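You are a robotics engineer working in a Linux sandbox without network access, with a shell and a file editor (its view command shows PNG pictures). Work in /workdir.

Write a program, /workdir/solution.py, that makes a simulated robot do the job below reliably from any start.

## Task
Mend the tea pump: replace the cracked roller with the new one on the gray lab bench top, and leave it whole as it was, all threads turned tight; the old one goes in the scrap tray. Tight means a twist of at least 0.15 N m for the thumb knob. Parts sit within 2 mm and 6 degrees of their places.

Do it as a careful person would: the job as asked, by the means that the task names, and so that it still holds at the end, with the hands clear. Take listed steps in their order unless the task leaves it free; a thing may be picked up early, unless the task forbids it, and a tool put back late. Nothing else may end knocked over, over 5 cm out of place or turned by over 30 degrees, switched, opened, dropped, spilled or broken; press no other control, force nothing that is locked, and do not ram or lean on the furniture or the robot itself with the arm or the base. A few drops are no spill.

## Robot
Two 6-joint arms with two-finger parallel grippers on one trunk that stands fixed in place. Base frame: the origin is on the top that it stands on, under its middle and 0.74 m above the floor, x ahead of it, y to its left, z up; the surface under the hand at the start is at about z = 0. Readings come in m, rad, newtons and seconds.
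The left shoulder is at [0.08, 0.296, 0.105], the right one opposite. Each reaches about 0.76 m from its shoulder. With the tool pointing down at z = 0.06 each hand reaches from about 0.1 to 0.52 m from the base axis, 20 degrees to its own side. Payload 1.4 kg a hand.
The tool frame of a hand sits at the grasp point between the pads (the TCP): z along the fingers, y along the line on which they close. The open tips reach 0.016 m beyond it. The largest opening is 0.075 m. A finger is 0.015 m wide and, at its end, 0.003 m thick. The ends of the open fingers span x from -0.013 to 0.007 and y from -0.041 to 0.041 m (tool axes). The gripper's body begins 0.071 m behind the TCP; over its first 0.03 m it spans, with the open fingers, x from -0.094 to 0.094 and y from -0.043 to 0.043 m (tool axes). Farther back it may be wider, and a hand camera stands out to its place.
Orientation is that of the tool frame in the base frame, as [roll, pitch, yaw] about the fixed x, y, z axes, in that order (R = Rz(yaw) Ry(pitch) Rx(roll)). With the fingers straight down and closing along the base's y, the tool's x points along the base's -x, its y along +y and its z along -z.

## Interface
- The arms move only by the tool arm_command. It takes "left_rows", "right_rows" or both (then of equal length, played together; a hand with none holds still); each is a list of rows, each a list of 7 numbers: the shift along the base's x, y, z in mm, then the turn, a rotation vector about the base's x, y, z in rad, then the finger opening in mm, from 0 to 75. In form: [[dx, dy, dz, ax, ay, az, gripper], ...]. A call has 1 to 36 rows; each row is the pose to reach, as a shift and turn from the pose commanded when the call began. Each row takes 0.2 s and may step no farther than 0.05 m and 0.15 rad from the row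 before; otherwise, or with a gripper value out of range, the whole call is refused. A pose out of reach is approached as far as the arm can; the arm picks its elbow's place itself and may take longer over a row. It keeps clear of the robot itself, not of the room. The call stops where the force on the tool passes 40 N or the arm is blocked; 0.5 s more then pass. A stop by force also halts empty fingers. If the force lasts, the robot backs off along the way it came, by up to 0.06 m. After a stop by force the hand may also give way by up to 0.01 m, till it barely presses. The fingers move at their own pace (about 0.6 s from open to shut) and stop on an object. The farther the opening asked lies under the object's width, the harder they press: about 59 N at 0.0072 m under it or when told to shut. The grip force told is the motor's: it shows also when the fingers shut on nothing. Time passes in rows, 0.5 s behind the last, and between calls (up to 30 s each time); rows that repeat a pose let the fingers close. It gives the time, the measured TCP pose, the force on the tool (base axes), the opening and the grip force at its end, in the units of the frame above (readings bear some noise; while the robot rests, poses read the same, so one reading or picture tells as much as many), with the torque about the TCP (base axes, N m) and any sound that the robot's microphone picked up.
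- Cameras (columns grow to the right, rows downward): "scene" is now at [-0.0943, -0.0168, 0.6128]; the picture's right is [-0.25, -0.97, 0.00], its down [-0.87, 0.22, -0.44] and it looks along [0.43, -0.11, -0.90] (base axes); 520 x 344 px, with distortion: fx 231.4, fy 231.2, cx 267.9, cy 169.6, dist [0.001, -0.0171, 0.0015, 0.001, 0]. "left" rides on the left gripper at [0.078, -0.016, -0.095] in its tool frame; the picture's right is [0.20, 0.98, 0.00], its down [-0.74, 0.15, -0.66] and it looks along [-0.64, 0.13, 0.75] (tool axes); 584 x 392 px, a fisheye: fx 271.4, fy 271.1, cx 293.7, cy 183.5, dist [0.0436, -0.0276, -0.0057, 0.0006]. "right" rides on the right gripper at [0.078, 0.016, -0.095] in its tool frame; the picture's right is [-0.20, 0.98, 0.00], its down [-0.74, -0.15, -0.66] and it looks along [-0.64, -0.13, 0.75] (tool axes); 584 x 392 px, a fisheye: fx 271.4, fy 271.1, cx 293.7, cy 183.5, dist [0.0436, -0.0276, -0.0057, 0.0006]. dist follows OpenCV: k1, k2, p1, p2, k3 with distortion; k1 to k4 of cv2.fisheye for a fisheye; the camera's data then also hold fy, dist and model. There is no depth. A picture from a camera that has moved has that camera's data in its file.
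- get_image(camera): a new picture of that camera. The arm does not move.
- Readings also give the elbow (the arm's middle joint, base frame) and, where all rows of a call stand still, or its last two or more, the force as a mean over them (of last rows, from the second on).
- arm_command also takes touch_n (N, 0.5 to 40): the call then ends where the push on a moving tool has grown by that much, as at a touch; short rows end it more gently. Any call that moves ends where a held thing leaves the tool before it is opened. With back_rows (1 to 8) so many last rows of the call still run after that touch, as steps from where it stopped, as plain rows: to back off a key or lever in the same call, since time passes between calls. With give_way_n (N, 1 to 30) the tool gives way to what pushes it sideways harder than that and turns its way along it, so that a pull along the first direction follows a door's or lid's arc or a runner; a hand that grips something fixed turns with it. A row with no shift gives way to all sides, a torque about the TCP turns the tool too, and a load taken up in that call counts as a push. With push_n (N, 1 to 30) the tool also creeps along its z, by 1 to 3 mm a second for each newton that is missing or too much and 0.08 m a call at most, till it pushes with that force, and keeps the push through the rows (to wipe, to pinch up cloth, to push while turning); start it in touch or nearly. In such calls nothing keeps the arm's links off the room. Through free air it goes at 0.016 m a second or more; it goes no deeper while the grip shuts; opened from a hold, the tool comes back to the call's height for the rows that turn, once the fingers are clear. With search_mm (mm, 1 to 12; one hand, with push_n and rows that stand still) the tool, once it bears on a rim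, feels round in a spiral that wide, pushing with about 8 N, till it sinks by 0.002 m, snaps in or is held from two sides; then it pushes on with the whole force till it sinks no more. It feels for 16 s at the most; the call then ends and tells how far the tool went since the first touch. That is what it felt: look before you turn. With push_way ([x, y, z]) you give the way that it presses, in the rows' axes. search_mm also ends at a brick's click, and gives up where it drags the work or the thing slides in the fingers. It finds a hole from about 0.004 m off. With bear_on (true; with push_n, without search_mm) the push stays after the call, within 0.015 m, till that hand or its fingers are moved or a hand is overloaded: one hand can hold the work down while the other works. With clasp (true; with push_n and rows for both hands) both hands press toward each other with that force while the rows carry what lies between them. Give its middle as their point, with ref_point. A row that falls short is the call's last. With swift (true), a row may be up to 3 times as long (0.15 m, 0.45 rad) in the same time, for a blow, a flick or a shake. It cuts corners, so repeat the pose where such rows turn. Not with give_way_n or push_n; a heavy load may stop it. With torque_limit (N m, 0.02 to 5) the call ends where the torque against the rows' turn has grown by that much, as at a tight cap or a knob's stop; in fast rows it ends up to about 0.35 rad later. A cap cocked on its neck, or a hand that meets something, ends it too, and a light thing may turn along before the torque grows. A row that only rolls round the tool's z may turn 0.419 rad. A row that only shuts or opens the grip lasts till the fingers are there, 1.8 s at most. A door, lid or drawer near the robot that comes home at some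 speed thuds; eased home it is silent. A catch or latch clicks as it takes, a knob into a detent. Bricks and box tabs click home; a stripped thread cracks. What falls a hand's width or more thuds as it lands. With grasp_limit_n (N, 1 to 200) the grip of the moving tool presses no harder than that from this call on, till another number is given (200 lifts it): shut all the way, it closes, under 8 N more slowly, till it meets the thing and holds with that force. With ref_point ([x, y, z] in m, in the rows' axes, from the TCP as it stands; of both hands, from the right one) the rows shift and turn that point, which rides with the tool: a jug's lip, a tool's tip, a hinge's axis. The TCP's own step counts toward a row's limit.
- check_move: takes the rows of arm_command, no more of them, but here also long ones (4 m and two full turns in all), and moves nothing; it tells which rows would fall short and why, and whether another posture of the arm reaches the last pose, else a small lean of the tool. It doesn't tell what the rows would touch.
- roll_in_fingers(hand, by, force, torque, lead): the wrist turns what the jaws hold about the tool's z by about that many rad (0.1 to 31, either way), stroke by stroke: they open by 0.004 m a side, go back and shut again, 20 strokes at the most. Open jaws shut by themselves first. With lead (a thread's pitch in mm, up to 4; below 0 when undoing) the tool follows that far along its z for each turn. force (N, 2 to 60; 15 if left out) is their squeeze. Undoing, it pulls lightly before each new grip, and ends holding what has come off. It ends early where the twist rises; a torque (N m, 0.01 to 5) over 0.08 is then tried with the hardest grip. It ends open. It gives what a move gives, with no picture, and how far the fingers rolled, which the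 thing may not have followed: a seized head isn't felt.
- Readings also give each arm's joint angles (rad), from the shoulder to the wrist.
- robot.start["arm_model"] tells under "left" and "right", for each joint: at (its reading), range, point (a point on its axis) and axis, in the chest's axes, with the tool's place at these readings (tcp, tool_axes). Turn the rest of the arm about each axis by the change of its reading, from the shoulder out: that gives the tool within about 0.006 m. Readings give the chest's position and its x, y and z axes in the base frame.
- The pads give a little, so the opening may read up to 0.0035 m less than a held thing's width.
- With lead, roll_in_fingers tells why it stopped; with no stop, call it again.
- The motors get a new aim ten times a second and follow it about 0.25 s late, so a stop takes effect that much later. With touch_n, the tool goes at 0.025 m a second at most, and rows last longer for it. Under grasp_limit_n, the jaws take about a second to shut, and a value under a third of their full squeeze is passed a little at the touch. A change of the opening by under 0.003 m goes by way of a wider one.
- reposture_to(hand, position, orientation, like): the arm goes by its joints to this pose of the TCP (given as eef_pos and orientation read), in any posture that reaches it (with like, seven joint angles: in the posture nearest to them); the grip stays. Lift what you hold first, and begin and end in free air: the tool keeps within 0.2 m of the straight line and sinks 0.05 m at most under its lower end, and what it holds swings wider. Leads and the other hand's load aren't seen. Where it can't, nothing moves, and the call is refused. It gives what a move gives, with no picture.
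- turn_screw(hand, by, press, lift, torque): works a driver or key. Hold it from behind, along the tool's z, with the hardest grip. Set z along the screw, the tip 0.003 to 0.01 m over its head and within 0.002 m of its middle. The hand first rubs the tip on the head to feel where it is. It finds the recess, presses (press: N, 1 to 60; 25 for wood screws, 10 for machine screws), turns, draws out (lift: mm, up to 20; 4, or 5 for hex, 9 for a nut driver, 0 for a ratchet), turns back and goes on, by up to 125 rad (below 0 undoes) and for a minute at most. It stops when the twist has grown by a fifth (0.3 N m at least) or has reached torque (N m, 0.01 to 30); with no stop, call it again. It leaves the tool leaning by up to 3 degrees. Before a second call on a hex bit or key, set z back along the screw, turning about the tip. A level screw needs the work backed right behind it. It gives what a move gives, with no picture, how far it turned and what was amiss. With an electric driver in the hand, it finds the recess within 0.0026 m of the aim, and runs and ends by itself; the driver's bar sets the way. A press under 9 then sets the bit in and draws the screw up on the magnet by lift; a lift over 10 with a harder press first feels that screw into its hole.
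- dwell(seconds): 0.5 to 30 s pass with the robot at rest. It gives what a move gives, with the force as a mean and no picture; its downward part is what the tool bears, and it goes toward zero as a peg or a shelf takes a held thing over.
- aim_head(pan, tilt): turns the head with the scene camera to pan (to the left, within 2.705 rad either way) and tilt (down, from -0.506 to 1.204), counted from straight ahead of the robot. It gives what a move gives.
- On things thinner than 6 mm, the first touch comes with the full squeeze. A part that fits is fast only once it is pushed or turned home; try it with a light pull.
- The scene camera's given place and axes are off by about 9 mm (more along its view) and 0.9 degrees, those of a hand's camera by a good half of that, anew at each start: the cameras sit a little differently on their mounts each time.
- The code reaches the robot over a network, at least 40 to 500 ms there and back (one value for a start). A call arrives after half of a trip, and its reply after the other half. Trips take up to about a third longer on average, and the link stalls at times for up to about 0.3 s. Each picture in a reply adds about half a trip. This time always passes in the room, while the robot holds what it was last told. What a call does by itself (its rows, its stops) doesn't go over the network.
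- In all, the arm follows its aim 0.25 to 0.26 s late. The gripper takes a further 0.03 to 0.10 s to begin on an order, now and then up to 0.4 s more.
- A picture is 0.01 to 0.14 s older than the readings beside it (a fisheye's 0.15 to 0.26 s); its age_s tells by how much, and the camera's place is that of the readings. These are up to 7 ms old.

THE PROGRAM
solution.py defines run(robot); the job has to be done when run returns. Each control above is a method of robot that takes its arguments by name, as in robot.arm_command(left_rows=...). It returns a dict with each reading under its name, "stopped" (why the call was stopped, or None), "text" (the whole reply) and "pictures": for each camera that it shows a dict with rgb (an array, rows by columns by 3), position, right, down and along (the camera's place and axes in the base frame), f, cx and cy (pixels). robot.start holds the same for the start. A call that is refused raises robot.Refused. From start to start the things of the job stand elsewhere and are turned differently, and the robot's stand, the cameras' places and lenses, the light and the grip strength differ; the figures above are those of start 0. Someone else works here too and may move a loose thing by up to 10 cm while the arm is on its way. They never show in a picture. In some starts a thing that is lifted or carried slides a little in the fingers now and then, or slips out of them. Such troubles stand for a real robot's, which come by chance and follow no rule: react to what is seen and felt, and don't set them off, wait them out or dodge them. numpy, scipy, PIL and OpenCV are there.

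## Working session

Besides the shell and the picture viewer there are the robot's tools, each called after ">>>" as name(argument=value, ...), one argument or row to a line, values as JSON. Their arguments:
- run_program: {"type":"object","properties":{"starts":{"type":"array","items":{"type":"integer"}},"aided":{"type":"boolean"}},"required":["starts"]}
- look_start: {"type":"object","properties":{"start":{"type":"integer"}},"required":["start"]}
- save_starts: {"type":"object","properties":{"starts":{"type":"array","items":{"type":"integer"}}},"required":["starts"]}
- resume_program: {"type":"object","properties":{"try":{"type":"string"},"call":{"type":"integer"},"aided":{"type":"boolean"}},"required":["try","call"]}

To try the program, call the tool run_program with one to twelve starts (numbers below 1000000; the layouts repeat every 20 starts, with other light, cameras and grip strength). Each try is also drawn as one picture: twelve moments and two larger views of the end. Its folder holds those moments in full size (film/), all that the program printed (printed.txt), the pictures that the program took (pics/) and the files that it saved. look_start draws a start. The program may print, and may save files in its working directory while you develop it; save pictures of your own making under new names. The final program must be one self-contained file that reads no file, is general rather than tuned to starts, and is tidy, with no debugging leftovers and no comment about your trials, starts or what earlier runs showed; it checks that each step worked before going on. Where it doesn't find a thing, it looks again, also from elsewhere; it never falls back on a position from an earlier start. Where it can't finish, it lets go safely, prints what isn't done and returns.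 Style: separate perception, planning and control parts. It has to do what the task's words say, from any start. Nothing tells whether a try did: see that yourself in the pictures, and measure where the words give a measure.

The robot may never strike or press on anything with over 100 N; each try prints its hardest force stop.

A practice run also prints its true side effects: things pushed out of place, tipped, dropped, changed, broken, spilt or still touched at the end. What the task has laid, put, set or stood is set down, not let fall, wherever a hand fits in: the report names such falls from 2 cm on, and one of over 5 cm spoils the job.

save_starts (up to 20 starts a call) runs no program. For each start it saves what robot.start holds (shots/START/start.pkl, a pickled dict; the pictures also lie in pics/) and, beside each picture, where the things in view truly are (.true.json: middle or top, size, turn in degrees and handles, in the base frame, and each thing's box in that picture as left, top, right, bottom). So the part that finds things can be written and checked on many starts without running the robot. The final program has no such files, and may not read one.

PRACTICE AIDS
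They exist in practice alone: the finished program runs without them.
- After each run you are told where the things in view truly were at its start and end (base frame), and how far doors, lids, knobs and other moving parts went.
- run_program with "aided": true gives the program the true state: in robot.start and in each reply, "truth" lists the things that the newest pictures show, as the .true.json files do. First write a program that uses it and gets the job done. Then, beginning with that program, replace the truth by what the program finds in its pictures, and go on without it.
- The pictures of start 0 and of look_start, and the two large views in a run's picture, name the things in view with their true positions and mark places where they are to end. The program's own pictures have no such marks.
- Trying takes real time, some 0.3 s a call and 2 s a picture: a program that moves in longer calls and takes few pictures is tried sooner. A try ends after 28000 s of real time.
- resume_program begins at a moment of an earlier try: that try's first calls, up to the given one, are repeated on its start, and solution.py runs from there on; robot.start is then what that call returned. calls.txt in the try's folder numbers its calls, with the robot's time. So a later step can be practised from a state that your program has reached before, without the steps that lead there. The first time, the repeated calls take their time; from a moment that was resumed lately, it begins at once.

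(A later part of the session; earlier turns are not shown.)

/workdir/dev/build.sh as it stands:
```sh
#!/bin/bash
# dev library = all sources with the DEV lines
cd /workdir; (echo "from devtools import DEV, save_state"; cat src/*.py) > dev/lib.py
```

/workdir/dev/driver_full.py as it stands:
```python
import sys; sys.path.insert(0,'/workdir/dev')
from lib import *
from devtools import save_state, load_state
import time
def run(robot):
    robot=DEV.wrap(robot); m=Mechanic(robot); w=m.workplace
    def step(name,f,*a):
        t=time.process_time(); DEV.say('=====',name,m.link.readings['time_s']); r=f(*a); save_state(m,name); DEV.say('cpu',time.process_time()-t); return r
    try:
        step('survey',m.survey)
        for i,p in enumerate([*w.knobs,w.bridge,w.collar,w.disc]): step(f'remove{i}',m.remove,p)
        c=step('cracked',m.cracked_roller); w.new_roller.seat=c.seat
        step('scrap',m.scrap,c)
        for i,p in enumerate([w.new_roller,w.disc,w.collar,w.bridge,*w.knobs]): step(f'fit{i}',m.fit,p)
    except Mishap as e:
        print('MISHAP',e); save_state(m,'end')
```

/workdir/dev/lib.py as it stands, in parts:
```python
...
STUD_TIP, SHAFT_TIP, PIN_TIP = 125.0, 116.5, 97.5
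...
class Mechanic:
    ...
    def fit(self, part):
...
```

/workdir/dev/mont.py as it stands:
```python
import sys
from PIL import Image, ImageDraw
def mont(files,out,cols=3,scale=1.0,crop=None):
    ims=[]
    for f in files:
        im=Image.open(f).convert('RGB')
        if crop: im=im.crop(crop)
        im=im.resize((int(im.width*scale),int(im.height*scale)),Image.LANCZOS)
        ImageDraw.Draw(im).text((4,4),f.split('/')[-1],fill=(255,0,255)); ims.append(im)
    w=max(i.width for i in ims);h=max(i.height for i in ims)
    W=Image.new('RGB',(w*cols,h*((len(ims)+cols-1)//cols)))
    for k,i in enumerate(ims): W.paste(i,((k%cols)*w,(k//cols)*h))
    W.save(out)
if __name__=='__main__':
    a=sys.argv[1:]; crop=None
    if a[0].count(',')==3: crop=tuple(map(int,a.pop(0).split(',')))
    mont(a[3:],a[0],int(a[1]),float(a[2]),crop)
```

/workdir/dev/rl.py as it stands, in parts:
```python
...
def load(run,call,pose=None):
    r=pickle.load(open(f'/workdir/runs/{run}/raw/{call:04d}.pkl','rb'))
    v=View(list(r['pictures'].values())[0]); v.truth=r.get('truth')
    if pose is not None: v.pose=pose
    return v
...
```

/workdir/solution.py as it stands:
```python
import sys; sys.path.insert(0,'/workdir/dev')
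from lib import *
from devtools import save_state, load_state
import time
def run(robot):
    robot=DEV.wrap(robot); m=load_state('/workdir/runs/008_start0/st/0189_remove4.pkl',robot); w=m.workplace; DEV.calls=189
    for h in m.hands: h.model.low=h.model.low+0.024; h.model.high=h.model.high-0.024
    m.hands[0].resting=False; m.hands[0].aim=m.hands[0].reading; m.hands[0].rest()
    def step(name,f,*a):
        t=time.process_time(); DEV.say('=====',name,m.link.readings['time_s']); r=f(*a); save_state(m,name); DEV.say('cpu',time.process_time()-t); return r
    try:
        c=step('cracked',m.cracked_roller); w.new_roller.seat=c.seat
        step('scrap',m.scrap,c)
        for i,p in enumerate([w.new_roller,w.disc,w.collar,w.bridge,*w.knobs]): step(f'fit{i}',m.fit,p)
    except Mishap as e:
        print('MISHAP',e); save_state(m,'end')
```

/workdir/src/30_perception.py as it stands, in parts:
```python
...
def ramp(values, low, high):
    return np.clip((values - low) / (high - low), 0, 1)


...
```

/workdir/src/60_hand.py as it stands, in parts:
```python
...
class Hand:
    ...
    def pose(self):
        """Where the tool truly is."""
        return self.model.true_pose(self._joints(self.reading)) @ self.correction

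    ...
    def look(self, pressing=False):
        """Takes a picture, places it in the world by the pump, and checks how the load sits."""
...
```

>>> resume_program(
  try="008_start0",
  call=189,
  aided=true,
)

```text
start 0: the program ran to its end; ended at 765 s after 109 calls; force stops 0; side effects: none; picture: runs/009_start0/film.png
truly, at the start (base frame, m): roller middle [0.278, 0.053, 0.012], turned 44.0 degrees; rotor disc middle [0.285, -0.075, 0.093], turned -90.0 degrees; bearing bridge middle [0.285, -0.075, 0.112], turned -90.0 degrees; thumb knob middle [0.285, -0.019, 0.123], turned -90.0 degrees; thumb knob middle [0.285, -0.131, 0.123], turned -90.0 degrees; cracked roller middle [0.266, -0.075, 0.077], turned -90.0 degrees; scrap tray top [0.22, -0.221, 0.004], turned -118.0 degrees; sample cup middle [0.435, -0.383, 0.049], turned -90.0 degrees; cup lid middle [0.33, -0.377, 0.007], turned -90.0 degrees; sample cup middle [0.435, -0.458, 0.049], turned -90.0 degrees; leaflet middle [0.478, 0.043, 0.133], turned -91.0 degrees; cup lid middle [0.243, -0.377, 0.007], turned -90.0 degrees; scrap tray middle [0.22, -0.221, 0.013], turned -118.0 degrees; sample cup middle [0.435, -0.533, 0.049], turned -90.0 degrees; sample cup middle [0.435, -0.608, 0.049], turned -90.0 degrees; tasting board middle [0.285, -0.595, 0.016], turned -90.0 degrees
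truly, at the end (base frame, m): roller middle [0.266, -0.075, 0.077], turned 164.0 degrees; roller middle [0.294, -0.059, 0.077], turned -90.0 degrees; rotor disc middle [0.285, -0.075, 0.093], turned -89.0 degrees; bearing bridge middle [0.414, -0.235, 0.004], turned -180.0 degrees; shaft collar middle [0.285, -0.075, 0.102], turned -101.0 degrees; thumb knob middle [0.173, -0.043, 0.007], turned -4.0 degrees; thumb knob middle [0.173, 0.019, 0.007], turned 7.0 degrees; cracked roller middle [0.22, -0.221, 0.016], turned -74.0 degrees; scrap tray top [0.22, -0.221, 0.004], turned -118.0 degrees; scrap tray middle [0.22, -0.221, 0.013], turned -118.0 degrees; leaflet middle [0.478, 0.043, 0.133], turned -91.0 degrees; cup lid middle [0.243, -0.377, 0.007], turned -90.0 degrees; cup lid middle [0.33, -0.377, 0.007], turned -90.0 degrees; sample cup middle [0.435, -0.383, 0.049], turned -90.0 degrees; sample cup middle [0.435, -0.458, 0.049], turned -90.0 degrees
277]    hold 30 35 [-0.63  0.01 -0.1  -0.06 -0.18 -0.01] [-175.56   32.57   31.21    0.12    0.06   90.4 ] TRUE [-175.   32.   37.] 1.0 0
[277] release [  0.   0.  97.   0.   0. -15.] 0.46
[279] look right 225 239 innov [ 0.33  0.2   0.37 -0.01 -0.19 -0.14] at [ -1.9    0.23 145.59]
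[279]    hold 27 33 [-0.67 -0.01 -0.1   0.01 -0.04 -0.01] [ -2.38   0.12 127.49  -0.41   0.21 -14.7 ] TRUE [ -3.   1. 134.] -104.0 1
[281] look right 221 234 innov [ 0.11  0.12  0.08 -0.01 -0.12 -0.11] at [  1.27   0.31 138.57]
[281]    hold 29 34 [-0.7   0.01 -0.06 -0.   -0.08 -0.01] [  0.92   0.35 120.5    0.03  -0.22 -15.06] TRUE [  0.   1. 127.] -104.0 0
[285] settled [ 0.07 -0.38  0.02]
[286] thread [-0.21  0.58 -2.69  0.07 -0.1  -0.05] [ -0.06   0.62 113.81] [ 0.  -0.1  0.4]
[287]    TEXT arm_command heard: snap
[287] press 4.0 [-0.11  0.54 -0.98 -0.04 -0.06 -0.04] [0.6 0.4 1.1]
[288] look right 202 229 innov [-0.97 -0.58  0.13 -0.   -0.31  0.11] at [  0.9   -0.44 114.26]
[288]    wider 0.08 0.21 [ 3.4  -1.03  1.81  0.15  0.57 -0.04]
[288]    hold 2 25 [-0.7   0.01 -0.06 -0.   -0.08 -0.01] [  0.55  -0.44  96.19  -0.1   -0.25 -15.18] TRUE [  0.   0. 102.] -104.0 1
[289] press 8.0 [ 0.51 -0.08 -1.28  0.35 -0.53 -0.16] [1.1 0.1 5.4]
[290] look right 208 229 innov [-1.32 -0.48  0.17  0.03 -0.33  0.1 ] at [  0.9   -0.43 114.21]
[290]    wider 0.0 0.25 [ 3.32 -1.02  1.93  0.13  0.49 -0.04]
[290]    hold 0 25 [-0.7   0.01 -0.06 -0.   -0.08 -0.01] [  0.63  -0.33  96.13   0.24  -0.46 -15.16] TRUE [  0.   0. 102.] -103.0 1
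[291] press 12.0 [ 0.8  -0.07 -1.43  0.47 -0.59 -0.16] [ 1.5 -1.3  6.1]
[292] look right 204 229 innov [-1.47 -0.56 -0.12  0.05 -0.38  0.11] at [  0.75  -0.41 114.13]
[292]    wider 0.08 0.21 [ 3.45 -1.05  1.92  0.13  0.49 -0.04]
[292]    hold 2 25 [-0.7   0.01 -0.06 -0.   -0.08 -0.01] [  0.55  -0.26  96.06   0.39  -0.69 -15.18] TRUE [  0.   0. 102.] -103.0 0
[293] press 17.0 [ 1.02 -0.1  -1.16  0.81 -0.94 -0.18] [ 2.  -0.8  8.6]
[294] look right 205 230 innov [-1.29 -0.62 -0.16 -0.   -0.48  0.11] at [  0.53  -0.38 114.  ]
[294]    wider 0.73 0.33 [ 3.59 -1.09  1.89  0.03  0.12 -0.04]
[294]    hold 8 11 [-0.47  0.25 -0.2  -0.02  0.    0.01] [  0.74  -0.    95.8    0.67  -0.97 -15.16] TRUE [  0.   0. 102.] -102.0 0
[298] look right 225 240 innov [-1.12 -0.14 -0.02 -0.02 -0.3   0.05] at [  1.5    1.07 139.19]
[298] confirm shaft collar 32 57 [  0.05  -0.01  96.95  -0.09  -0.05 -15.  ] TRUE [  0.   0. 102.] -101.0 0
MISHAP the shaft collar does not sit in its place
```

```bash
cd /workdir; grep -v " look " runs/009_start0/printed.txt | cut -c1-170 | head -75; python3 dev/mont.py 380,100,800,520 v/a.png 3 1 runs/009_start0/ov/{0281,0288,0298}.jpg
```

```text
[190] ===== cracked 572.8
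[192] brown [np.float32(1.0), np.float32(0.0), np.float32(0.0)]
[192] cpu 0.31
[192] ===== scrap 576.6
[192] plan cracked roller ('right', 0, 0) 0.37
[196] settled [ 0.09 -0.08 -0.67]
[198] settled [-0.11  0.12  0.53]
[199] took cracked roller 16.8 [ 0.52 -0.   -0.47]
[201]    hold 30 35 [-0.58  0.01 -0.14  0.05 -0.14  0.  ] [-18.55   0.59 101.35   0.17  -0.02  -0.18] TRUE [-18.   1. 112.] -90.0 0
[201] release [ -68. -142.    4.    0.    0.   15.] 0.01
[203]    hold 36 41 [-0.36 -0.06 -0.22  0.04 -0.33  0.01] [ -67.5  -140.89   57.1    -0.16   -0.49   14.93] TRUE [ -68. -141.   70.] -75.0 0
[203] confirm scrap tray 82 110 [ -64.97 -145.5    -0.55    0.11    0.01   61.48] TRUE [ -65. -146.   13.] -118.0 0
[205]    wider 0.74 0.74 [-0.54 -0.04 -0.12  0.03 -0.25  0.03]
[205]    hold 14 19 [-0.58 -0.03 -0.13  0.02 -0.04  0.  ] [ -64.92 -146.89   11.14   -0.38    0.28   15.36] TRUE [ -65. -147.   23.] -74.0 1
[206] down 3.0 [ -64.74 -146.21    3.53] [0.4 0.3 3.4]
[210] confirm cracked roller 64 71 [ -64.92 -145.99    3.69   -0.01   -0.03   15.34] TRUE [ -65. -146.   16.] -74.0 0
[210] cpu 2.95
[210] ===== fit0 609.1
[210] plan new roller ('right', 30, 0) 0.4
[212] confirm new roller 68 71 [ -7.81 129.5    0.31  -0.     0.01   0.  ] TRUE [ -7. 128.  12.] 44.0 0
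[214] confirm new roller 63 71 [ -7.56 129.57   0.81   0.02  -0.01   0.01] TRUE [ -7. 128.  12.] 44.0 0
[214] settled [-0.58  1.05  1.48]
[216] confirm new roller 56 71 [ -7.13 129.31   0.8    0.05   0.01  -0.01] TRUE [ -7. 128.  12.] 44.0 0
[220] settled [-0.63 -0.39 -0.37]
[221] took new roller 16.8 [-0.52 -0.   -0.57]
[223]    wider 0.72 0.72 [-0.21 -0.28  0.49  0.34 -0.62 -0.08]
[223]    hold 28 39 [-0.03 -0.24  0.01  0.08 -0.19 -0.02] [ -7.96 128.84  32.87  -0.2    0.16   0.07] TRUE [ -8. 128.  44.] 44.0 0
[223] release [-19.   0.  65.   0.   0. 120.] 0.59
[225]    hold 32 39 [-0.21 -0.28  0.12 -0.07  0.12 -0.02] [-19.36   0.58 130.32   0.04   0.49 119.88] TRUE [-19.   1. 143.] 164.0 1
[227]    hold 30 37 [-0.2  -0.31  0.22 -0.1   0.13 -0.02] [-19.97   0.06  99.54   0.     0.26 120.07] TRUE [-20.   0. 112.] 164.0 1
[228] settled [ 0.   -0.15  0.5 ]
[229] thread [-0.87  0.58 -5.09 -0.2   0.    0.06] [-19.07  -1.04  92.41] [0.9 0.  0.3]
[230] press 4.0 [-0.49  0.18 -1.38 -0.44 -0.18 -0.06] [1.1 0.  0. ]
[231]    wider 0.27 0.55 [ 5.17  2.98  2.98  0.79 -1.39 -0.  ]
[231]    hold 3 11 [-0.2  -0.31  0.22 -0.1   0.13 -0.02] [-18.78   0.52  63.83  -0.2   -0.55 119.98] TRUE [-19.   0.  77.] 164.0 0
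[235] confirm new roller 35 38 [-18.82   0.08  64.79   0.29   0.17 119.99] TRUE [-19.   0.  77.] 164.0 0
[235] cpu 3.73
[235] ===== fit1 656.7
[235] plan rotor disc ('right', 120, 0) 0.43
[237] confirm rotor disc 126 147 [-144.62  -31.04   -1.7    -0.05   -0.02  -30.17] TRUE [-145.  -31.    4.] -120.0 0
[239] confirm rotor disc 137 147 [-144.39  -30.9    -1.39   -0.05    0.04  -30.3 ] TRUE [-145.  -31.    4.] -120.0 0
[239] settled [ 0.08 -0.14 -2.55]
[241] confirm rotor disc 139 147 [-143.87  -30.95   -1.31   -0.03    0.02  -30.34] TRUE [-145.  -31.    4.] -120.0 0
[241] settled [-0.79 -0.39  0.14]
[242] took rotor disc 52.8 [-1.43 -0.   -0.02]
[244]    hold 119 120 [ 0.66 -0.66  0.39  0.02 -0.09 -0.2 ] [-144.8   -32.78   31.36   -0.6     0.14  -30.44] TRUE [-145.  -33.   36.] -120.0 1
[244] release [ 0.  0. 89.  0.  0.  0.] 0.4
[246]    hold 105 114 [ 0.69 -0.74  0.31 -0.12 -0.02 -0.09] [ -1.88   1.94 127.79   0.22   0.39  -0.08] TRUE [ -2.   2. 132.] -90.0 1
[248]    hold 101 111 [ 0.69 -0.72  0.31 -0.21 -0.08 -0.07] [  0.    -0.13 118.91  -0.26   0.31  -0.09] TRUE [  0.   0. 123.] -90.0 1
[248] settled [ 0.03 -0.1  -0.09]
[249] thread [ 0.05 -1.29 -5.68 -0.06  0.15  0.26] [  0.05  -1.29 110.82] [1.3 0.9 0.2]
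[251]    hold 98 109 [ 0.66 -0.73  0.32 -0.26 -0.18 -0.2 ] [  0.53   0.41 101.22   0.07  -0.14  -0.13] TRUE [  0.   0. 106.] -90.0 0
[254] settled [-0.25 -0.11  0.38]
[255] thread [-0.01 -0.02 -2.22  0.02 -0.02 -0.01] [-0.01 -0.02 95.28] [-0.7 -0.5  0.4]
[256]    hold 98 109 [ 0.67 -0.79  0.37 -0.29 -0.23 -0.14] [ 0.45  0.12 95.68 -0.09 -0.11 -0.  ] TRUE [  0.   0. 100.] -90.0 0
[257] spiral [-0.44 -0.27 -5.13 -0.29  0.23  0.34] [-0.44 -0.27 92.37] [0.2 0.  0.2]
[258] press 4.0 [-0.17 -0.23 -1.12 -0.06  0.03  0.34] [1.7 0.7 2.5]
[259]    hold 97 106 [ 0.66 -0.79  0.47  0.12 -0.05 -0.08] [ 0.05  0.59 88.21  0.31  0.19  0.37] TRUE [ 0.  0. 93.] -89.0 0
[263] confirm rotor disc 131 135 [ 0.13  0.27 88.91 -0.33 -0.1   0.44] TRUE [ 0.  0. 93.] -89.0 0
[263] cpu 4.01
[263] ===== fit2 707.3
[263] plan shaft collar ('right', 345, 0) 0.41
[265] confirm shaft collar 64 65 [-175.51   32.63   -0.71    0.01   -0.02   90.25] TRUE [-175.   33.    5.] 0.0 0
[267] confirm shaft collar 58 65 [-175.81   33.14   -0.9     0.02   -0.01   90.27] TRUE [-175.   33.    5.] 0.0 0
[268] settled [-0.5  -1.32 -1.59]
[270] confirm shaft collar 55 65 [-175.88   33.26   -0.77    0.     -0.01   90.26] TRUE [-175.   33.    5.] 0.0 0
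[274] settled [ 0.48 -0.56  0.41]
[275] took shaft collar 20.2 [-0.31  0.    0.51]
[277]    hold 30 35 [-0.63  0.01 -0.1  -0.06 -0.18 -0.01] [-175.56   32.57   31.21    0.12    0.06   90.4 ] TRUE [-175.   32.   37.] 1.0 0
[277] release [  0.   0.  97.   0.   0. -15.] 0.46
[279]    hold 27 33 [-0.67 -0.01 -0.1   0.01 -0.04 -0.01] [ -2.38   0.12 127.49  -0.41   0.21 -14.7 ] TRUE [ -3.   1. 134.] -104.0 1
[281]    hold 29 34 [-0.7   0.01 -0.06 -0.   -0.08 -0.01] [  0.92   0.35 120.5    0.03  -0.22 -15.06] TRUE [  0.   1. 127.] -104.0 0
[285] settled [ 0.07 -0.38  0.02]
[286] thread [-0.21  0.58 -2.69  0.07 -0.1  -0.05] [ -0.06   0.62 113.81] [ 0.  -0.1  0.4]
[287]    TEXT arm_command heard: snap
```

View /workdir/v/a.png

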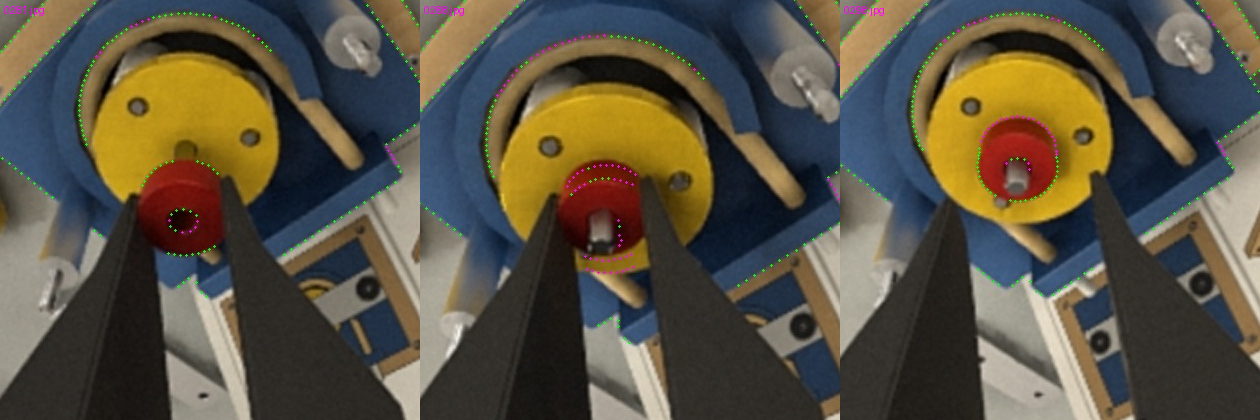

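```bash
cd /workdir/dev && cat > t1.py <<'E'
from rl import *
for c,x,ys in ((288,285,range(128,142)),(298,279,range(104,118))):
    v=load('009_start0',c)
    for y in ys: print(y,v.rgb[y,x],v.redness[y,x].round(2),v.warmth[y,x].round(2),v.colours['red'][y,x].round(2),v.colours['yellow'][y,x].round(2))
E
python3 t1.py
```

```text
128 [138. 103.  19.] 0.26 1.59 0.0 1.0
129 [129.  85.  16.] 0.38 1.7 0.0 1.0
130 [96. 41.  0.] 0.64 2.08 0.0 1.0
131 [89. 24.  0.] 0.98 2.3 0.0 1.0
132 [95. 22.  3.] 1.16 2.19 0.0 0.12
133 [99. 23.  5.] 1.2 2.1 0.13 0.0
134 [102.  25.   4.] 1.2 2.1 0.14 0.0
135 [103.  24.   4.] 1.21 2.12 0.15 0.0
136 [107.  25.   4.] 1.23 2.14 0.2 0.0
137 [112.  26.   5.] 1.24 2.14 0.24 0.0
138 [115.  25.   3.] 1.25 2.15 0.32 0.0
139 [121.  26.   5.] 1.24 1.97 0.77 0.0
140 [133.  33.  15.] 1.19 1.65 1.0 0.0
141 [148.  42.  28.] 1.18 1.45 1.0 0.0
104 [165. 130.  17.] 0.2 1.77 0.0 1.0
105 [165. 129.  18.] 0.2 1.72 0.0 1.0
106 [165. 129.  23.] 0.21 1.62 0.0 1.0
107 [161. 122.  25.] 0.25 1.58 0.0 1.0
108 [140.  92.  15.] 0.37 1.75 0.0 1.0
109 [113.  53.   0.] 0.62 2.18 0.0 1.0
110 [102.  30.   0.] 0.93 2.41 0.0 1.0
111 [111.  29.   4.] 1.12 2.27 0.0 0.49
112 [114.  29.   5.] 1.16 2.16 0.0 0.03
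113 [113.  28.   4.] 1.17 2.11 0.0 0.0
114 [118.  30.   7.] 1.18 2.02 0.27 0.0
115 [123.  29.   8.] 1.17 1.77 0.92 0.0
116 [147.  42.  26.] 1.12 1.45 1.0 0.0
117 [169.  51.  38.] 1.13 1.33 1.0 0.0
```

```bash
cd /workdir && cat > dev/ed.py <<'E'
def sub(f,a,b):
    import glob
    f=glob.glob(f'/workdir/src/{f}*')[0]
    s=open(f).read(); assert s.count(a)==1,(f,a,s.count(a)); open(f,'w').write(s.replace(a,b))
E
cd dev; python3 - <<'E'
from ed import sub
sub('30','''        self.colours = {''','''        red = ramp(self.redness, 0.45, 0.8)
        self.colours = {''')
sub('30','''0.4, 0.8),
            "red": ramp(2 * self.redness - self.warmth, 0.25, 0.6) * ramp(self.redness, 0.3, 0.6),''','''0.4, 0.8) * (1 - red),
            "red": red,''')
sub('60','if wider.support > max(0.6, fit.support + 0.12):','if wider.matched > max(15, fit.matched) and wider.support > max(0.6, fit.support + 0.12):')
sub('60','if fit.support > 0.5:','if fit.matched >= 12 and fit.support > 0.5:')
sub('70','''        for depth in (4.0, 8.0, 12.0, 17.0):''','''        for depth in (5.0, 9.0, 13.0):''')
sub('70','''            hand.look(pressing=True)
            if part.pose[2, 3] < seat[2, 3] + 0.5 and part.name != "shaft collar":''','''            if "snap" in self.link.readings["text"] if part.snaps else part.pose[2, 3] < seat[2, 3] + 0.5:''')
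sub('20','''    threaded: bool = False
''','''    threaded: bool = False
    snaps: bool = False
''')
sub('20','22, 6.0, (SHAFT_TIP,))','22, 6.0, (SHAFT_TIP,), snaps=True)')
sub('20','(STUD_TIP,), True)','(STUD_TIP,), threaded=True)')
E
cd ..; bash dev/build.sh; cp dev/driver_full.py solution.py; tail -3 runs/009_start0/calls.txt
```

```text
296 762.3 s arm_command
297 764.4 s arm_command
298 764.6 s get_image
```

>>> run_program(
  starts=[1,2,3],
  aided=true,
)

```text
start 1: the program ran to its end; ended at 1513 s after 483 calls; force stops 0; side effects: none; picture: runs/010_start1/film.png
truly, at the start (base frame, m): roller middle [0.107, 0.081, 0.012], turned -138.0 degrees; roller middle [0.294, -0.141, 0.077], turned -90.0 degrees; rotor disc middle [0.285, -0.125, 0.093], turned -90.0 degrees; bearing bridge middle [0.285, -0.125, 0.112], turned -90.0 degrees; thumb knob middle [0.285, -0.069, 0.123], turned -90.0 degrees; thumb knob middle [0.285, -0.181, 0.123], turned -90.0 degrees; cracked roller middle [0.266, -0.125, 0.077], turned -90.0 degrees; scrap tray top [0.319, 0.044, 0.004], turned -108.0 degrees; sample cup middle [0.435, -0.433, 0.049], turned -90.0 degrees; cup lid middle [0.33, -0.427, 0.007], turned -90.0 degrees; sample cup middle [0.435, -0.508, 0.049], turned -90.0 degrees; cup lid middle [0.243, -0.427, 0.007], turned -90.0 degrees; scrap tray middle [0.319, 0.044, 0.013], turned -108.0 degrees; sample cup middle [0.435, -0.583, 0.049], turned -90.0 degrees; leaflet middle [0.567, -0.038, 0.133], turned -95.0 degrees; sample cup middle [0.435, -0.658, 0.049], turned -90.0 degrees
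truly, at the end (base frame, m): roller middle [0.266, -0.125, 0.077], turned -93.0 degrees; roller middle [0.294, -0.108, 0.077], turned -91.0 degrees; rotor disc middle [0.285, -0.125, 0.093], turned -90.0 degrees; bearing bridge middle [0.285, -0.125, 0.112], turned -90.0 degrees; shaft collar middle [0.285, -0.125, 0.102], turned -75.0 degrees; thumb knob middle [0.285, -0.069, 0.123], turned 80.0 degrees; thumb knob middle [0.285, -0.181, 0.123], turned -82.0 degrees; cracked roller middle [0.319, 0.044, 0.016], turned -90.0 degrees; scrap tray top [0.319, 0.044, 0.004], turned -108.0 degrees; scrap tray middle [0.319, 0.044, 0.013], turned -108.0 degrees; cup lid middle [0.243, -0.427, 0.007], turned -90.0 degrees; cup lid middle [0.33, -0.427, 0.007], turned -90.0 degrees; sample cup middle [0.435, -0.433, 0.049], turned -90.0 degrees; leaflet middle [0.567, -0.038, 0.133], turned -95.0 degrees; sample cup middle [0.435, -0.508, 0.049], turned -90.0 degrees; sample cup middle [0.435, -0.583, 0.049], turned -90.0 degrees
5  0.06] 11.5
[435] stroke 5 22.9 [ 0.48 -0.55 -1.87  0.32 -0.45 -0.76] [1.2 0.7 1.4] [-0.04  0.02  0.02] 11.9
[437] stroke 6 22.9 [ 0.83 -0.6  -0.35 -0.07  0.02 -0.89] [0.7 0.7 0.9] [-0.03  0.    0.01] 11.9
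[439] stroke 7 22.9 [ 1.91 -0.65 -0.71  0.17  0.36 -0.78] [-0.2  1.6  0. ] [-0.01  0.01  0.07] 12.1
[441] stroke 8 22.9 [ 1.42 -0.6  -0.68  0.05  0.13 -0.77] [0.6 1.5 0.3] [ 0.01 -0.04  0.09] 12.1
[443] stroke 9 22.9 [ 0.47 -0.33 -1.94  0.21 -0.39 -0.88] [0.9 0.2 1.3] [-0.02  0.09  0.05] 11.4
[445] stroke 10 22.9 [ 1.51 -0.56 -0.82 -0.06  0.14 -0.49] [1.6 2.4 0.8] [ 0.01 -0.04  0.01] 12.1
[447] stroke 11 22.9 [ 1.4  -0.36 -0.67  0.34  0.29 -1.01] [-0.2 -0.1  1. ] [-0.04 -0.07  0.02] 11.8
[449] stroke 12 22.6 [ 0.55 -0.29 -0.54  0.21 -0.28 -0.88] [-0.7  0.1  1. ] [-0.09 -0.04  0.04] 15.8
[451] stroke 13 22.6 [ 0.41 -0.48 -0.81  0.11  0.24 -1.06] [-0.4  0.3  0.6] [ 0.09 -0.03  0.05] 16.4
[453] stroke 14 22.9 [ 1.31 -0.44 -0.39 -0.06  0.36 -0.89] [ 1.6 -0.4  1.9] [-0.08 -0.02  0.  ] 10.7
[455] stroke 15 22.9 [ 2.23 -0.82 -0.34  0.06  0.53 -0.78] [0.9 3.1 0.1] [-0.05 -0.04  0.04] 11.5
[457] stroke 16 22.6 [ 0.29 -0.45 -1.51  0.1  -0.27 -0.77] [-0.5 -0.4  0.5] [-0.01 -0.15  0.03] 15.4
[459] stroke 17 22.9 [ 0.95 -0.39 -0.67  0.33  0.12 -0.94] [0.3 0.2 1.2] [0.03 0.12 0.08] 13.0
[461] stroke 18 23.2 [ 0.43 -0.73 -0.85 -0.18  0.01 -1.57] [-0.5  0.1  2.1] [-0.01  0.    0.11] 13.5
[463] stroke 19 23.2 [ 0.79 -0.51 -1.24  0.04 -0.17 -1.57] [1.3 0.6 1.8] [-0.11  0.    0.13] 11.9
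[465] stroke 20 23.2 [-0.39 -0.51 -1.26 -0.19 -0.27 -1.45] [1.1 0.  2.2] [-0.05  0.01  0.09] 9.3
[467] stroke 21 22.9 [ 2.18 -0.5  -1.23  0.22  0.23 -1.29] [0.  1.6 0.8] [ 0.06 -0.03  0.05] 7.4
[469] stroke 22 22.9 [ 1.29 -0.6  -1.06 -0.36 -0.26 -1.28] [ 0.4 -0.3  2.1] [ 0.01 -0.03  0.03] 11.2
[471] stroke 23 23.2 [ 1.01 -0.52 -1.26 -0.24 -0.04 -1.17] [0.8 1.  1.8] [-0.02 -0.01  0.06] 8.9
[473] stroke 24 23.2 [ 0.63 -0.47 -1.04  0.16  0.24 -0.89] [-0.8 -1.7  0.8] [ 0.05 -0.03  0.03] 9.7
[475] stroke 25 23.2 [-0.89 -0.45 -1.05 -0.08 -0.39 -1.34] [1.6 0.  2.4] [ 0.01 -0.05  0.06] 11.6
[477] stroke 26 23.2 [ 1.24 -0.72 -1.05 -0.06  0.24 -1.18] [ 1.3 -0.6  1.2] [ 0.01 -0.01  0.02] 11.6
[479] stroke 27 23.2 [-1.15 -0.6  -1.25 -0.08 -0.33 -1.28] [0.8 0.3 2.1] [-0.06 -0.02  0.05] 9.7
[483] look right 117 125 innov [-0.34  0.05  0.18 -0.11 -0.14 -0.07] at [  0.84 -59.31 160.48]
[483] confirm thumb knob 65 68 [  0.28 -56.14 116.     0.15   0.4  -29.99] TRUE [  0. -56. 123.] -82.0 0
[483] cpu 7.95

start 2: the program ran to its end; ended at 501 s after 149 calls; force stops 0; side effects: pump bridge is still touched; picture: runs/010_start2/film.png
truly, at the start (base frame, m): roller middle [0.297, -0.102, 0.012], turned 107.0 degrees; rotor disc middle [0.185, -0.125, 0.093], turned -90.0 degrees; bearing bridge middle [0.185, -0.125, 0.112], turned -90.0 degrees; thumb knob middle [0.185, -0.069, 0.123], turned -90.0 degrees; thumb knob middle [0.185, -0.181, 0.123], turned -90.0 degrees; cracked roller middle [0.166, -0.125, 0.077], turned -90.0 degrees; scrap tray top [0.231, -0.276, 0.004], turned -81.0 degrees; sample cup middle [0.335, -0.433, 0.049], turned -90.0 degrees; scrap tray middle [0.231, -0.276, 0.013], turned -81.0 degrees; sample cup middle [0.335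, -0.508, 0.049], turned -90.0 degrees; cup lid middle [0.23, -0.427, 0.007], turned -90.0 degrees; leaflet middle [0.465, -0.007, 0.133], turned -79.0 degrees; sample cup middle [0.335, -0.583, 0.049], turned -90.0 degrees; cup lid middle [0.143, -0.427, 0.007], turned -90.0 degrees; leaflet middle [0.529, -0.645, 0.133], turned -90.0 degrees; sample cup middle [0.335, -0.658, 0.049], turned -90.0 degrees
truly, at the end (base frame, m): roller middle [0.297, -0.102, 0.012], turned 107.0 degrees; roller middle [0.194, -0.141, 0.077], turned -90.0 degrees; roller middle [0.194, -0.109, 0.077], turned -90.0 degrees; rotor disc middle [0.185, -0.125, 0.093], turned -90.0 degrees; bearing bridge middle [0.029, -0.106, 0.146], turned -48.0 degrees; shaft collar middle [0.185, -0.125, 0.102], turned -90.0 degrees; thumb knob middle [0.152, 0.036, 0.007], turned -53.0 degrees; thumb knob middle [0.214, 0.021, 0.007], turned 69.0 degrees; cracked roller middle [0.166, -0.125, 0.077], turned -90.0 degrees; scrap tray top [0.231, -0.276, 0.004], turned -81.0 degrees; scrap tray middle [0.231, -0.276, 0.013], turned -81.0 degrees; cup lid middle [0.143, -0.427, 0.007], turned -90.0 degrees; leaflet middle [0.465, -0.007, 0.133], turned -79.0 degrees; cup lid middle [0.23, -0.427, 0.007], turned -90.0 degrees
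 0.  -1.1 -5.1]
[113] stroke 22.3 [1.08 0.69 1.32 0.25 0.57 0.55] [-1.  -0.6 -5.7]
[115] stroke 22.3 [ 0.98  0.63  0.19 -0.32  0.64  1.41] [-1.2 -0.8 -8.3]
[117] stroke 22.3 [ 1.52  0.36 -0.19 -0.26  0.25  1.36] [-2.5 -1.1 -3.5]
[119] stroke 22.3 [0.48 1.08 0.18 0.1  0.27 0.95] [-0.4 -1.8 -7.5]
[121] stroke 22.6 [ 1.92  1.04  0.64 -0.05  0.9   0.67] [ -1.6  -3.7 -11.4]
[123] stroke 22.6 [ 1.58  0.85 -0.16 -0.14  0.09  0.95] [-1.9 -0.5 -8.5]
[125] stroke 22.6 [ 0.48  1.   -3.76 -0.03 -0.13  0.44] [-0.7 -0.8 -1.1]
[127] stroke 22.6 [ 1.26  0.95 -5.22  0.56  0.12  0.44] [ 0.2  0.6 -0.1]
[128] took thumb knob 22.6 [-1.14 -0.    0.27]
[130] look right 235 272 innov [-0.88  0.09 -0.17  0.04 -0.14  0.07] at [ -1.57 -56.89 147.14]
[130]    hold 36 37 [ 0.44  0.27  0.57  0.11 -0.05 -0.07] [ -0.45 -55.71 128.94  -0.12  -0.36  -0.47] TRUE [ -1. -57. 137.] 129.0 1
[130] release [ 32. 144.   0.   0.   0. -60.] 3.05
[132] look right 214 239 innov [-0.36 -0.53  0.42  0.15 -0.23 -0.03] at [ 31.97 143.57  72.76]
[132]    hold 39 39 [ 0.42  0.29  0.55  0.12 -0.06 -0.06] [ 33.84 143.37  54.57   0.56  -0.85 -59.67] TRUE [ 33. 143.  62.] 69.0 0
[134] look right 141 175 innov [ 0.52  0.23  0.26  0.12  0.01 -0.03] at [ 28.56 144.36  24.96]
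[134]    hold 39 39 [ 0.42  0.27  0.59  0.2  -0.1  -0.07] [ 29.96 144.11   6.76  -0.22   0.34 -60.15] TRUE [ 28. 144.  15.] 69.0 1
[135] down 3.0 [ 31.07 145.17  -0.86] [0.4 0.6 1.2]
[139] look right 166 192 innov [-0.01  0.01  0.24  0.01 -0.1  -0.07] at [ 29.38 146.26  40.23]
[139] confirm thumb knob 68 68 [ 29.77 145.82  -0.18  -0.01   0.   -60.22] TRUE [ 29. 146.   7.] 69.0 0
[139] cpu 10.29
[139] ===== remove2 482.5
[139] plan bridge ('right', 90, 0) 0.05
[141] look right 207 216 innov [ 0.07 -0.09  0.01 -0.04 -0.12 -0.03] at [  0.73  -1.45 140.84]
[143] look right 202 212 innov [ 0.05  0.07  0.21 -0.07 -0.11  0.02] at [  0.05   0.3  137.26]
[143] settled [-0.02  0.34 -0.24]
[145] settled [-0.13  0.27  0.9 ]
[146] took bridge 31.6 [0.16 0.   0.81]
[148] look right 198 210 innov [-0.54  0.29  0.27 -0.04 -0.18 -0.13] at [  0.21   0.39 145.59]
[148]    hold 94 100 [-0.02  0.05  0.32  0.02  0.03 -0.19] [  0.19   0.36 128.61   0.3    0.01   0.06] TRUE [  0.   0. 133.] -90.0 0
[148] release [-224.   32.    0.    0.    0.   60.] 4.23
[149]    TEXT arm_command right hand out of reach, approached as far as the arm can: row 9 (row 9: the arm would meet the robot's body; short by 0.022 m and 0.105 rad)
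MISHAP the right hand was stopped: out of reach

start 3: the program ran to its end; ended at 844 s after 328 calls; force stops 0; side effects: pump disc is still touched; picture: runs/010_start3/film.png
truly, at the start (base frame, m): roller middle [0.143, 0.015, 0.012], turned 63.0 degrees; rotor disc middle [0.285, -0.025, 0.093], turned -90.0 degrees; bearing bridge middle [0.285, -0.025, 0.112], turned -90.0 degrees; thumb knob middle [0.285, 0.031, 0.123], turned -90.0 degrees; thumb knob middle [0.285, -0.081, 0.123], turned -90.0 degrees; scrap tray top [0.4, -0.177, 0.004], turned -92.0 degrees; sample cup middle [0.435, -0.333, 0.049], turned -90.0 degrees; cup lid middle [0.33, -0.327, 0.007], turned -90.0 degrees; sample cup middle [0.435, -0.408, 0.049], turned -90.0 degrees; scrap tray middle [0.4, -0.177, 0.013], turned -92.0 degrees; cup lid middle [0.243, -0.327, 0.007], turned -90.0 degrees; sample cup middle [0.435, -0.483, 0.049], turned -90.0 degrees; sample cup middle [0.435, -0.558, 0.049], turned -90.0 degrees; leaflet middle [0.598, -0.095, 0.133], turned -86.0 degrees; tasting board middle [0.285, -0.545, 0.016], turned -90.0 degrees; leaflet middle [0.629, -0.545, 0.133], turned -90.0 degrees
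truly, at the end (base frame, m): roller middle [0.266, -0.025, 0.077], turned 122.0 degrees; roller middle [0.294, -0.009, 0.077], turned -90.0 degrees; rotor disc middle [0.285, -0.025, 0.108], turned -86.0 degrees; bearing bridge middle [0.142, -0.104, 0.004], turned -60.0 degrees; shaft collar middle [0.189, -0.089, 0.005], turned 60.0 degrees; thumb knob middle [0.175, -0.038, 0.007], turned -94.0 degrees; thumb knob middle [0.284, -0.17, 0.007], turned -64.0 degrees; cracked roller middle [0.404, -0.177, 0.016], turned 153.0 degrees; scrap tray middle [0.4, -0.177, 0.013], turned -92.0 degrees; leaflet middle [0.598, -0.095, 0.133], turned -86.0 degrees; cup lid middle [0.243, -0.327, 0.007], turned -90.0 degrees; cup lid middle [0.33, -0.327, 0.007], turned -90.0 degrees; sample cup middle [0.435, -0.333, 0.049], turned -90.0 degrees; sample cup middle [0.435, -0.408, 0.049], turned -90.0 degrees
[  0.59   0.05 101.65   1.19   1.1    2.86] TRUE [  0.   0. 106.] -87.0 1
[296] settled [-0.03  0.05 -0.22]
[297] thread [-0.05  0.19 -1.09  1.09  1.02  3.21] [-0.05  0.19 96.41] [1.4 0.9 2.6]
[298] look right 123 141 innov [-0.27  0.01  0.21 -0.09 -0.11  0.01] at [  0.44  -1.06 112.57]
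[298]    hold 97 109 [ 0.01  0.04  0.11 -0.07 -0.04  0.68] [-0.01  0.25 96.8   1.01  0.9   3.33] TRUE [  0.   0. 101.] -86.0 1
[299] spiral [-0.42  0.47 -1.21  1.24  0.67  3.48] [-0.42  0.47 96.29] [0.6 0.4 2.2]
[302] look right 129 145 innov [-0.12  0.37  0.03 -0.1  -0.04  0.02] at [  0.95  -0.94 120.29]
[302]    hold 98 109 [ 0.04  0.02  0.07 -0.01  0.    0.52] [  0.62   0.41 104.48   1.3    0.59   3.34] TRUE [  0.   0. 108.] -86.0 1
[306] settled [-0.23  0.37 -1.1 ]
[307] thread [-0.12  0.35 -0.57  1.1   0.87  3.24] [-0.12  0.35 96.93] [1.2 1.  3.6]
[308] look right 121 142 innov [-0.53 -0.06  0.02 -0.13 -0.08  0.02] at [  0.49  -1.54 112.82]
[308]    hold 97 109 [ 0.02 -0.03  0.02 -0.17 -0.02  0.69] [ 0.11 -0.29 96.95  0.92  0.71  3.49] TRUE [  0.  -1. 101.] -86.0 0
[309] spiral [-0.29 -0.12 -0.91  1.31  0.8   3.13] [-0.29 -0.12 96.59] [-0.6  0.4  0.9]
[312] look right 125 142 innov [-0.26 -0.01  0.07 -0.05 -0.03  0.01] at [  0.49  -1.43 116.93]
[312]    hold 98 109 [ 0.04 -0.02  0.02 -0.1  -0.02  0.62] [  0.07  -0.08 101.08   1.34   0.92   3.27] TRUE [  0.   0. 105.] -86.0 1
[314] settled [-0.22 -0.04  0.02]
[315] thread [-0.84  0.71 -1.26  1.16  0.94  3.3 ] [-0.84  0.71 96.24] [0.5 1.9 3.1]
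[316] look right 122 141 innov [-0.85  0.1   0.06 -0.13 -0.14  0.09] at [  0.37  -1.11 112.45]
[316]    hold 97 109 [ 0.01  0.03  0.11 -0.1  -0.03  0.67] [-0.04  0.21 96.68  1.08  0.77  3.24] TRUE [  0.   0. 101.] -86.0 1
[317] spiral [-0.15 -0.07 -1.07  0.91  1.2   2.98] [-0.15 -0.07 96.43] [0.5 0.1 3. ]
[320] look right 123 143 innov [-0.45  0.34 -0.11 -0.1  -0.06  0.06] at [  0.91  -0.69 117.84]
[320]    hold 103 109 [ 0.06 -0.05  0.01 -0.13 -0.02  0.65] [  0.47   0.56 101.96   1.03   1.09   3.21] TRUE [  0.   0. 106.] -86.0 1
[324] settled [0.   0.33 0.27]
[325] thread [-0.22  0.5  -0.8   1.21  0.97  3.39] [-0.22  0.5  96.7 ] [1.5 1.3 2.5]
[326] look right 124 143 innov [-0.24  0.13  0.2  -0.11 -0.12  0.03] at [  0.41  -1.18 112.51]
[326]    hold 98 109 [ 0.02 -0.    0.09 -0.17 -0.04  0.69] [-0.02  0.14 96.71  1.11  0.84  3.43] TRUE [  0.   0. 101.] -86.0 1
[327] spiral [ 0.05  0.24 -1.01  1.52  0.74  3.46] [ 0.05  0.24 96.49] [0.9 1.4 1.3]
MISHAP the rotor disc does not go on
```

```bash
cd /workdir/runs; for d in 010*; do echo $d $(stat -c %y $d/printed.txt $d/raw/0001.pkl $d/film.png| cut -c12-19); done; grep -E "stroke|=====|TEXT|plan|press|thread|spiral" 010_start1/printed.txt | tail -82 | head -52 | cut -c1-150; grep -E "stroke|=====|TEXT|plan|took" 010_start2/printed.txt | tail -12 | cut -c1-200;  grep -E "TEXT|plan|release|fingers" 010_start3/printed.txt | cut -c1-200
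```

```text
010_start1 04:58:19 04:36:23 00:00:00
010_start2 04:44:03 04:36:22 00:00:00
010_start3 04:49:24 04:36:22 00:00:00
[238] spiral [ 0.43 -0.08 -4.9  -0.26 -0.07  0.18] [-18.64   0.25  92.6 ] [0.1 0.1 0.1]
[239] press 5.0 [ 1.03 -0.2  -1.16 -0.19 -0.35  0.07] [0.  0.3 2.4]
[243] ===== fit1 695.9
[243] plan rotor disc ('right', 0, 0) 0.21
[261] thread [ 1.65  1.29 -0.13  0.41 -0.67 -0.14] [  1.65   1.29 116.37] [1.8 0.3 5.1]
[263] spiral [-0.25 -0.41 -5.69 -0.27  0.24 -0.27] [ -0.25  -0.41 110.81] [-0.5 -0.1 -0.7]
[267] thread [-0.04  0.5  -3.82 -0.06 -0.33 -0.22] [-0.04  0.5  93.68] [-0.5  0.4  0.4]
[268] press 5.0 [-0.25  0.4  -0.22  0.05 -0.33 -0.22] [0.7 1.2 2.5]
[272] ===== fit2 751.3
[272] plan shaft collar ('right', 330, 0) 0.26
[288] thread [ 0.03 -0.19 -3.41  0.01 -0.44 -0.01] [  0.07  -0.17 113.09] [0.6 0.  0.6]
[289]    TEXT arm_command heard: snap
[289] press 5.0 [ 0.34 -0.56 -0.5   0.01 -0.44 -0.13] [1.8 0.4 3. ]
[293] ===== fit3 790.4
[293] plan bridge ('right', 90, 0) 0.9
[313] thread [ 0.36  0.14 -2.23  0.12 -0.19  0.11] [  0.36   0.14 122.77] [ 0.8 -0.4 -0.2]
[315] spiral [ 0.25  0.53 -5.01 -0.26  0.24 -0.05] [  0.25   0.53 119.99] [ 0.7  1.  -0.9]
[322] thread [ 0.46  0.61 -5.62 -0.07  0.18  0.02] [  0.46   0.61 110.88] [ 0.7  1.4 -0.3]
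[323] press 5.0 [ 0.04  0.27  0.1   0.27 -0.21 -0.03] [1.4 3.1 4.4]
[327] ===== fit4 851.3
[327] plan thumb knob ('right', 120, 8) 1.1
[346] thread [-0.02  0.77 -0.38  0.2  -0.15 -0.01] [  0.18  56.75 124.62] [1.3 1.6 2.5]
[348] spiral [-0.03  1.33 -4.28  0.45 -0.1  -0.06] [  0.32  57.29 120.72] [1.1 0.8 0.6]
[349] stroke 0 23.2 [ 0.43 -0.47 -1.7   0.64 -0.57 -0.57] [ 0.1 -0.1  0.9] [ 0.07 -0.04  0.03] 14.4
[351] stroke 1 23.2 [ 0.45 -0.74 -1.41 -0.48 -0.47 -0.86] [ 1.1 -0.5  1.2] [-0.11 -0.01  0.01] 11.7
[353] stroke 2 23.2 [-0.11 -0.57 -1.78 -0.02 -0.32 -0.86] [-0.6 -0.3  0.1] [-0.07  0.02  0.  ] 11.2
[355] stroke 3 23.2 [ 0.63 -0.44 -1.24  0.08 -0.44 -0.97] [ 1.   0.  -0.2] [-0.1   0.    0.05] 11.7
[357] stroke 4 23.2 [ 0.9  -0.47 -0.03  0.09 -0.44 -0.86] [-0.1 -0.1  1.1] [-0.04 -0.05  0.01] 12.7
[359] stroke 5 23.2 [ 0.66 -0.74 -0.47  0.   -0.32 -0.69] [1.1 1.  0.8] [-0.04 -0.04  0.03] 11.7
[361] stroke 6 23.2 [ 0.96 -0.62 -0.78 -0.02 -0.32 -0.86] [ 0.4 -0.8  0.7] [-0.03 -0.06 -0.02] 11.0
[363] stroke 7 23.2 [ 0.41 -0.4  -2.08  0.23 -0.33 -0.69] [0.9 0.5 2. ] [-0.11 -0.03  0.04] 15.3
[365] stroke 8 23.2 [ 0.28 -0.53  0.18 -0.15 -0.32 -0.98] [-1.5  0.4 -0.1] [ 0.08 -0.1   0.02] 12.1
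[367] stroke 9 23.2 [ 0.87 -0.69  0.14 -0.1  -0.6  -0.97] [ 1.5  1.7 -0.3] [-0.1  -0.01  0.02] 14.3
[369] stroke 10 23.2 [ 0.2  -0.13 -1.24  0.29 -1.02 -0.96] [-0.5 -0.6 -0.7] [-0.02 -0.02  0.06] 10.7
[371] stroke 11 22.9 [ 0.33 -0.45 -0.32  0.26 -0.62 -0.86] [-0.2  0.3 -0.6] [ 0.04 -0.02 -0.02] 9.8
[373] stroke 12 22.9 [ 0.79 -0.51 -0.87 -0.2  -0.71 -0.91] [2.2 1.  1.9] [-0.1   0.02  0.04] 9.3
[375] stroke 13 22.9 [ 0.74 -0.58 -0.91  0.2  -0.61 -0.86] [0.9 1.1 0.4] [-0.06 -0.01  0.01] 10.9
[377] stroke 14 22.9 [ 0.84 -0.19 -1.59  0.34 -0.33 -0.75] [0.5 0.4 2.5] [-0.01 -0.02  0.05] 12.2
[379] stroke 15 22.9 [ 1.56 -0.79 -0.55 -0.07 -0.03 -0.87] [1.2 1.8 1.2] [-0.11  0.08  0.03] 11.7
[381] stroke 16 22.9 [ 1.   -0.46 -1.45 -0.01 -0.09 -0.86] [0.8 0.2 0.7] [-0.11  0.05  0.05] 8.4
[383] stroke 17 22.9 [ 0.77 -0.37 -0.97  0.49 -0.62 -0.8 ] [1.  1.5 0.3] [-0.03  0.04  0.03] 11.2
[385] stroke 18 23.2 [ 1.28 -0.56 -1.73  0.05 -0.84 -1.08] [0.2 0.4 0.4] [-0.08 -0.01  0.06] 14.2
[387] stroke 19 23.2 [ 1.43 -0.48 -1.44  0.03 -0.44 -1.37] [0.7 0.1 2. ] [0.01 0.01 0.1 ] 12.4
[389] stroke 20 23.2 [ 0.75 -0.51 -1.65  0.08 -0.33 -0.98] [1.  1.  0.5] [-0.09 -0.02  0.07] 11.0
[391] stroke 21 23.2 [ 1.21 -0.52 -1.4   0.16 -0.63 -1.99] [ 0.2 -0.4  0.2] [-0.09  0.01  0.18] 11.1
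[393] stroke 22 22.9 [-0.67 -0.26 -1.28 -0.36 -0.6  -1.26] [1.2 0.9 0.6] [0.02 0.01 0.09] 9.4
[395] stroke 23 22.9 [-0.95 -0.47 -1.23 -0.02 -0.44 -0.86] [2.1 0.  1.4] [0.05 0.   0.07] 9.8
[397] stroke 24 23.2 [ 0.77 -0.61 -1.35  0.15 -0.5  -1.26] [-0.6  0.1  0.8] [ 0.04 -0.04  0.09] 10.4
[399] stroke 25 23.2 [ 1.11 -0.53 -1.62 -0.3  -0.72 -1.65] [-0.7  0.   0.2] [ 0.04 -0.05  0.11] 13.4
[401] stroke 26 23.2 [ 1.38  0.05 -1.34 -0.02 -0.5  -1.26] [ 0.4 -1.9  1.2] [ 0.04 -0.02  0.14] 11.9
[403] stroke 27 23.2 [ 0.15 -0.55 -1.37  0.03 -0.1  -1.43] [0.7 1.7 0.6] [-0.1   0.03  0.14] 10.4
[407] ===== fit5 1188.0
[115] stroke 22.3 [ 0.98  0.63  0.19 -0.32  0.64  1.41] [-1.2 -0.8 -8.3]
[117] stroke 22.3 [ 1.52  0.36 -0.19 -0.26  0.25  1.36] [-2.5 -1.1 -3.5]
[119] stroke 22.3 [0.48 1.08 0.18 0.1  0.27 0.95] [-0.4 -1.8 -7.5]
[121] stroke 22.6 [ 1.92  1.04  0.64 -0.05  0.9   0.67] [ -1.6  -3.7 -11.4]
[123] stroke 22.6 [ 1.58  0.85 -0.16 -0.14  0.09  0.95] [-1.9 -0.5 -8.5]
[125] stroke 22.6 [ 0.48  1.   -3.76 -0.03 -0.13  0.44] [-0.7 -0.8 -1.1]
[127] stroke 22.6 [ 1.26  0.95 -5.22  0.56  0.12  0.44] [ 0.2  0.6 -0.1]
[128] took thumb knob 22.6 [-1.14 -0.    0.27]
[139] ===== remove2 482.5
[139] plan bridge ('right', 90, 0) 0.05
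[146] took bridge 31.6 [0.16 0.   0.81]
[149]    TEXT arm_command right hand out of reach, approached as far as the arm can: row 9 (row 9: the arm would meet the robot's body; short by 0.022 m and 0.105 rad)
[5] fingers left 0.99 [-3.79  0.49  0.92  0.25  0.11  0.09]
[14] fingers right 0.95 [-4.47 -3.25  0.18 -0.27  0.05  0.2 ]
[23] plan thumb knob ('left', 315, 8) 1.4
[70] release [-112.  -16.    0.   -0.   -0. -120.] 2.35
[79] plan thumb knob ('right', 45, 8) 1.39
[129] release [   0. -144.    0.   -0.   -0.  -90.] 2.41
[138] plan bridge ('right', 90, 8) 0.91
[150] release [-144.  -80.    0.    0.    0.   30.] 3.87
[159] plan shaft collar ('right', 300, 0) 0.69
[171]    TEXT arm_command heard: pop
[172] release [-96. -64.   0.   0.   0. 150.] 3.4
[181] plan rotor disc ('right', 300, 0) 0.58
[190] release [-144.  128.    0.    0.    0.  150.] 4.62
[201] plan cracked roller ('right', 135, 0) 0.46
[210] release [ 114. -154.    4.   -0.   -0. -120.] 0.0
[219] plan new roller ('right', 75, 0) 0.46
[231] release [-19.   0.  65.   0.   0.  60.] 0.44
[257] plan rotor disc ('right', 300, 0) 0.59
[259] plan rotor disc ('right', 300, 0) 0.6
[271] release [ 0.  0. 89.  0.  0.  0.] 0.59
```

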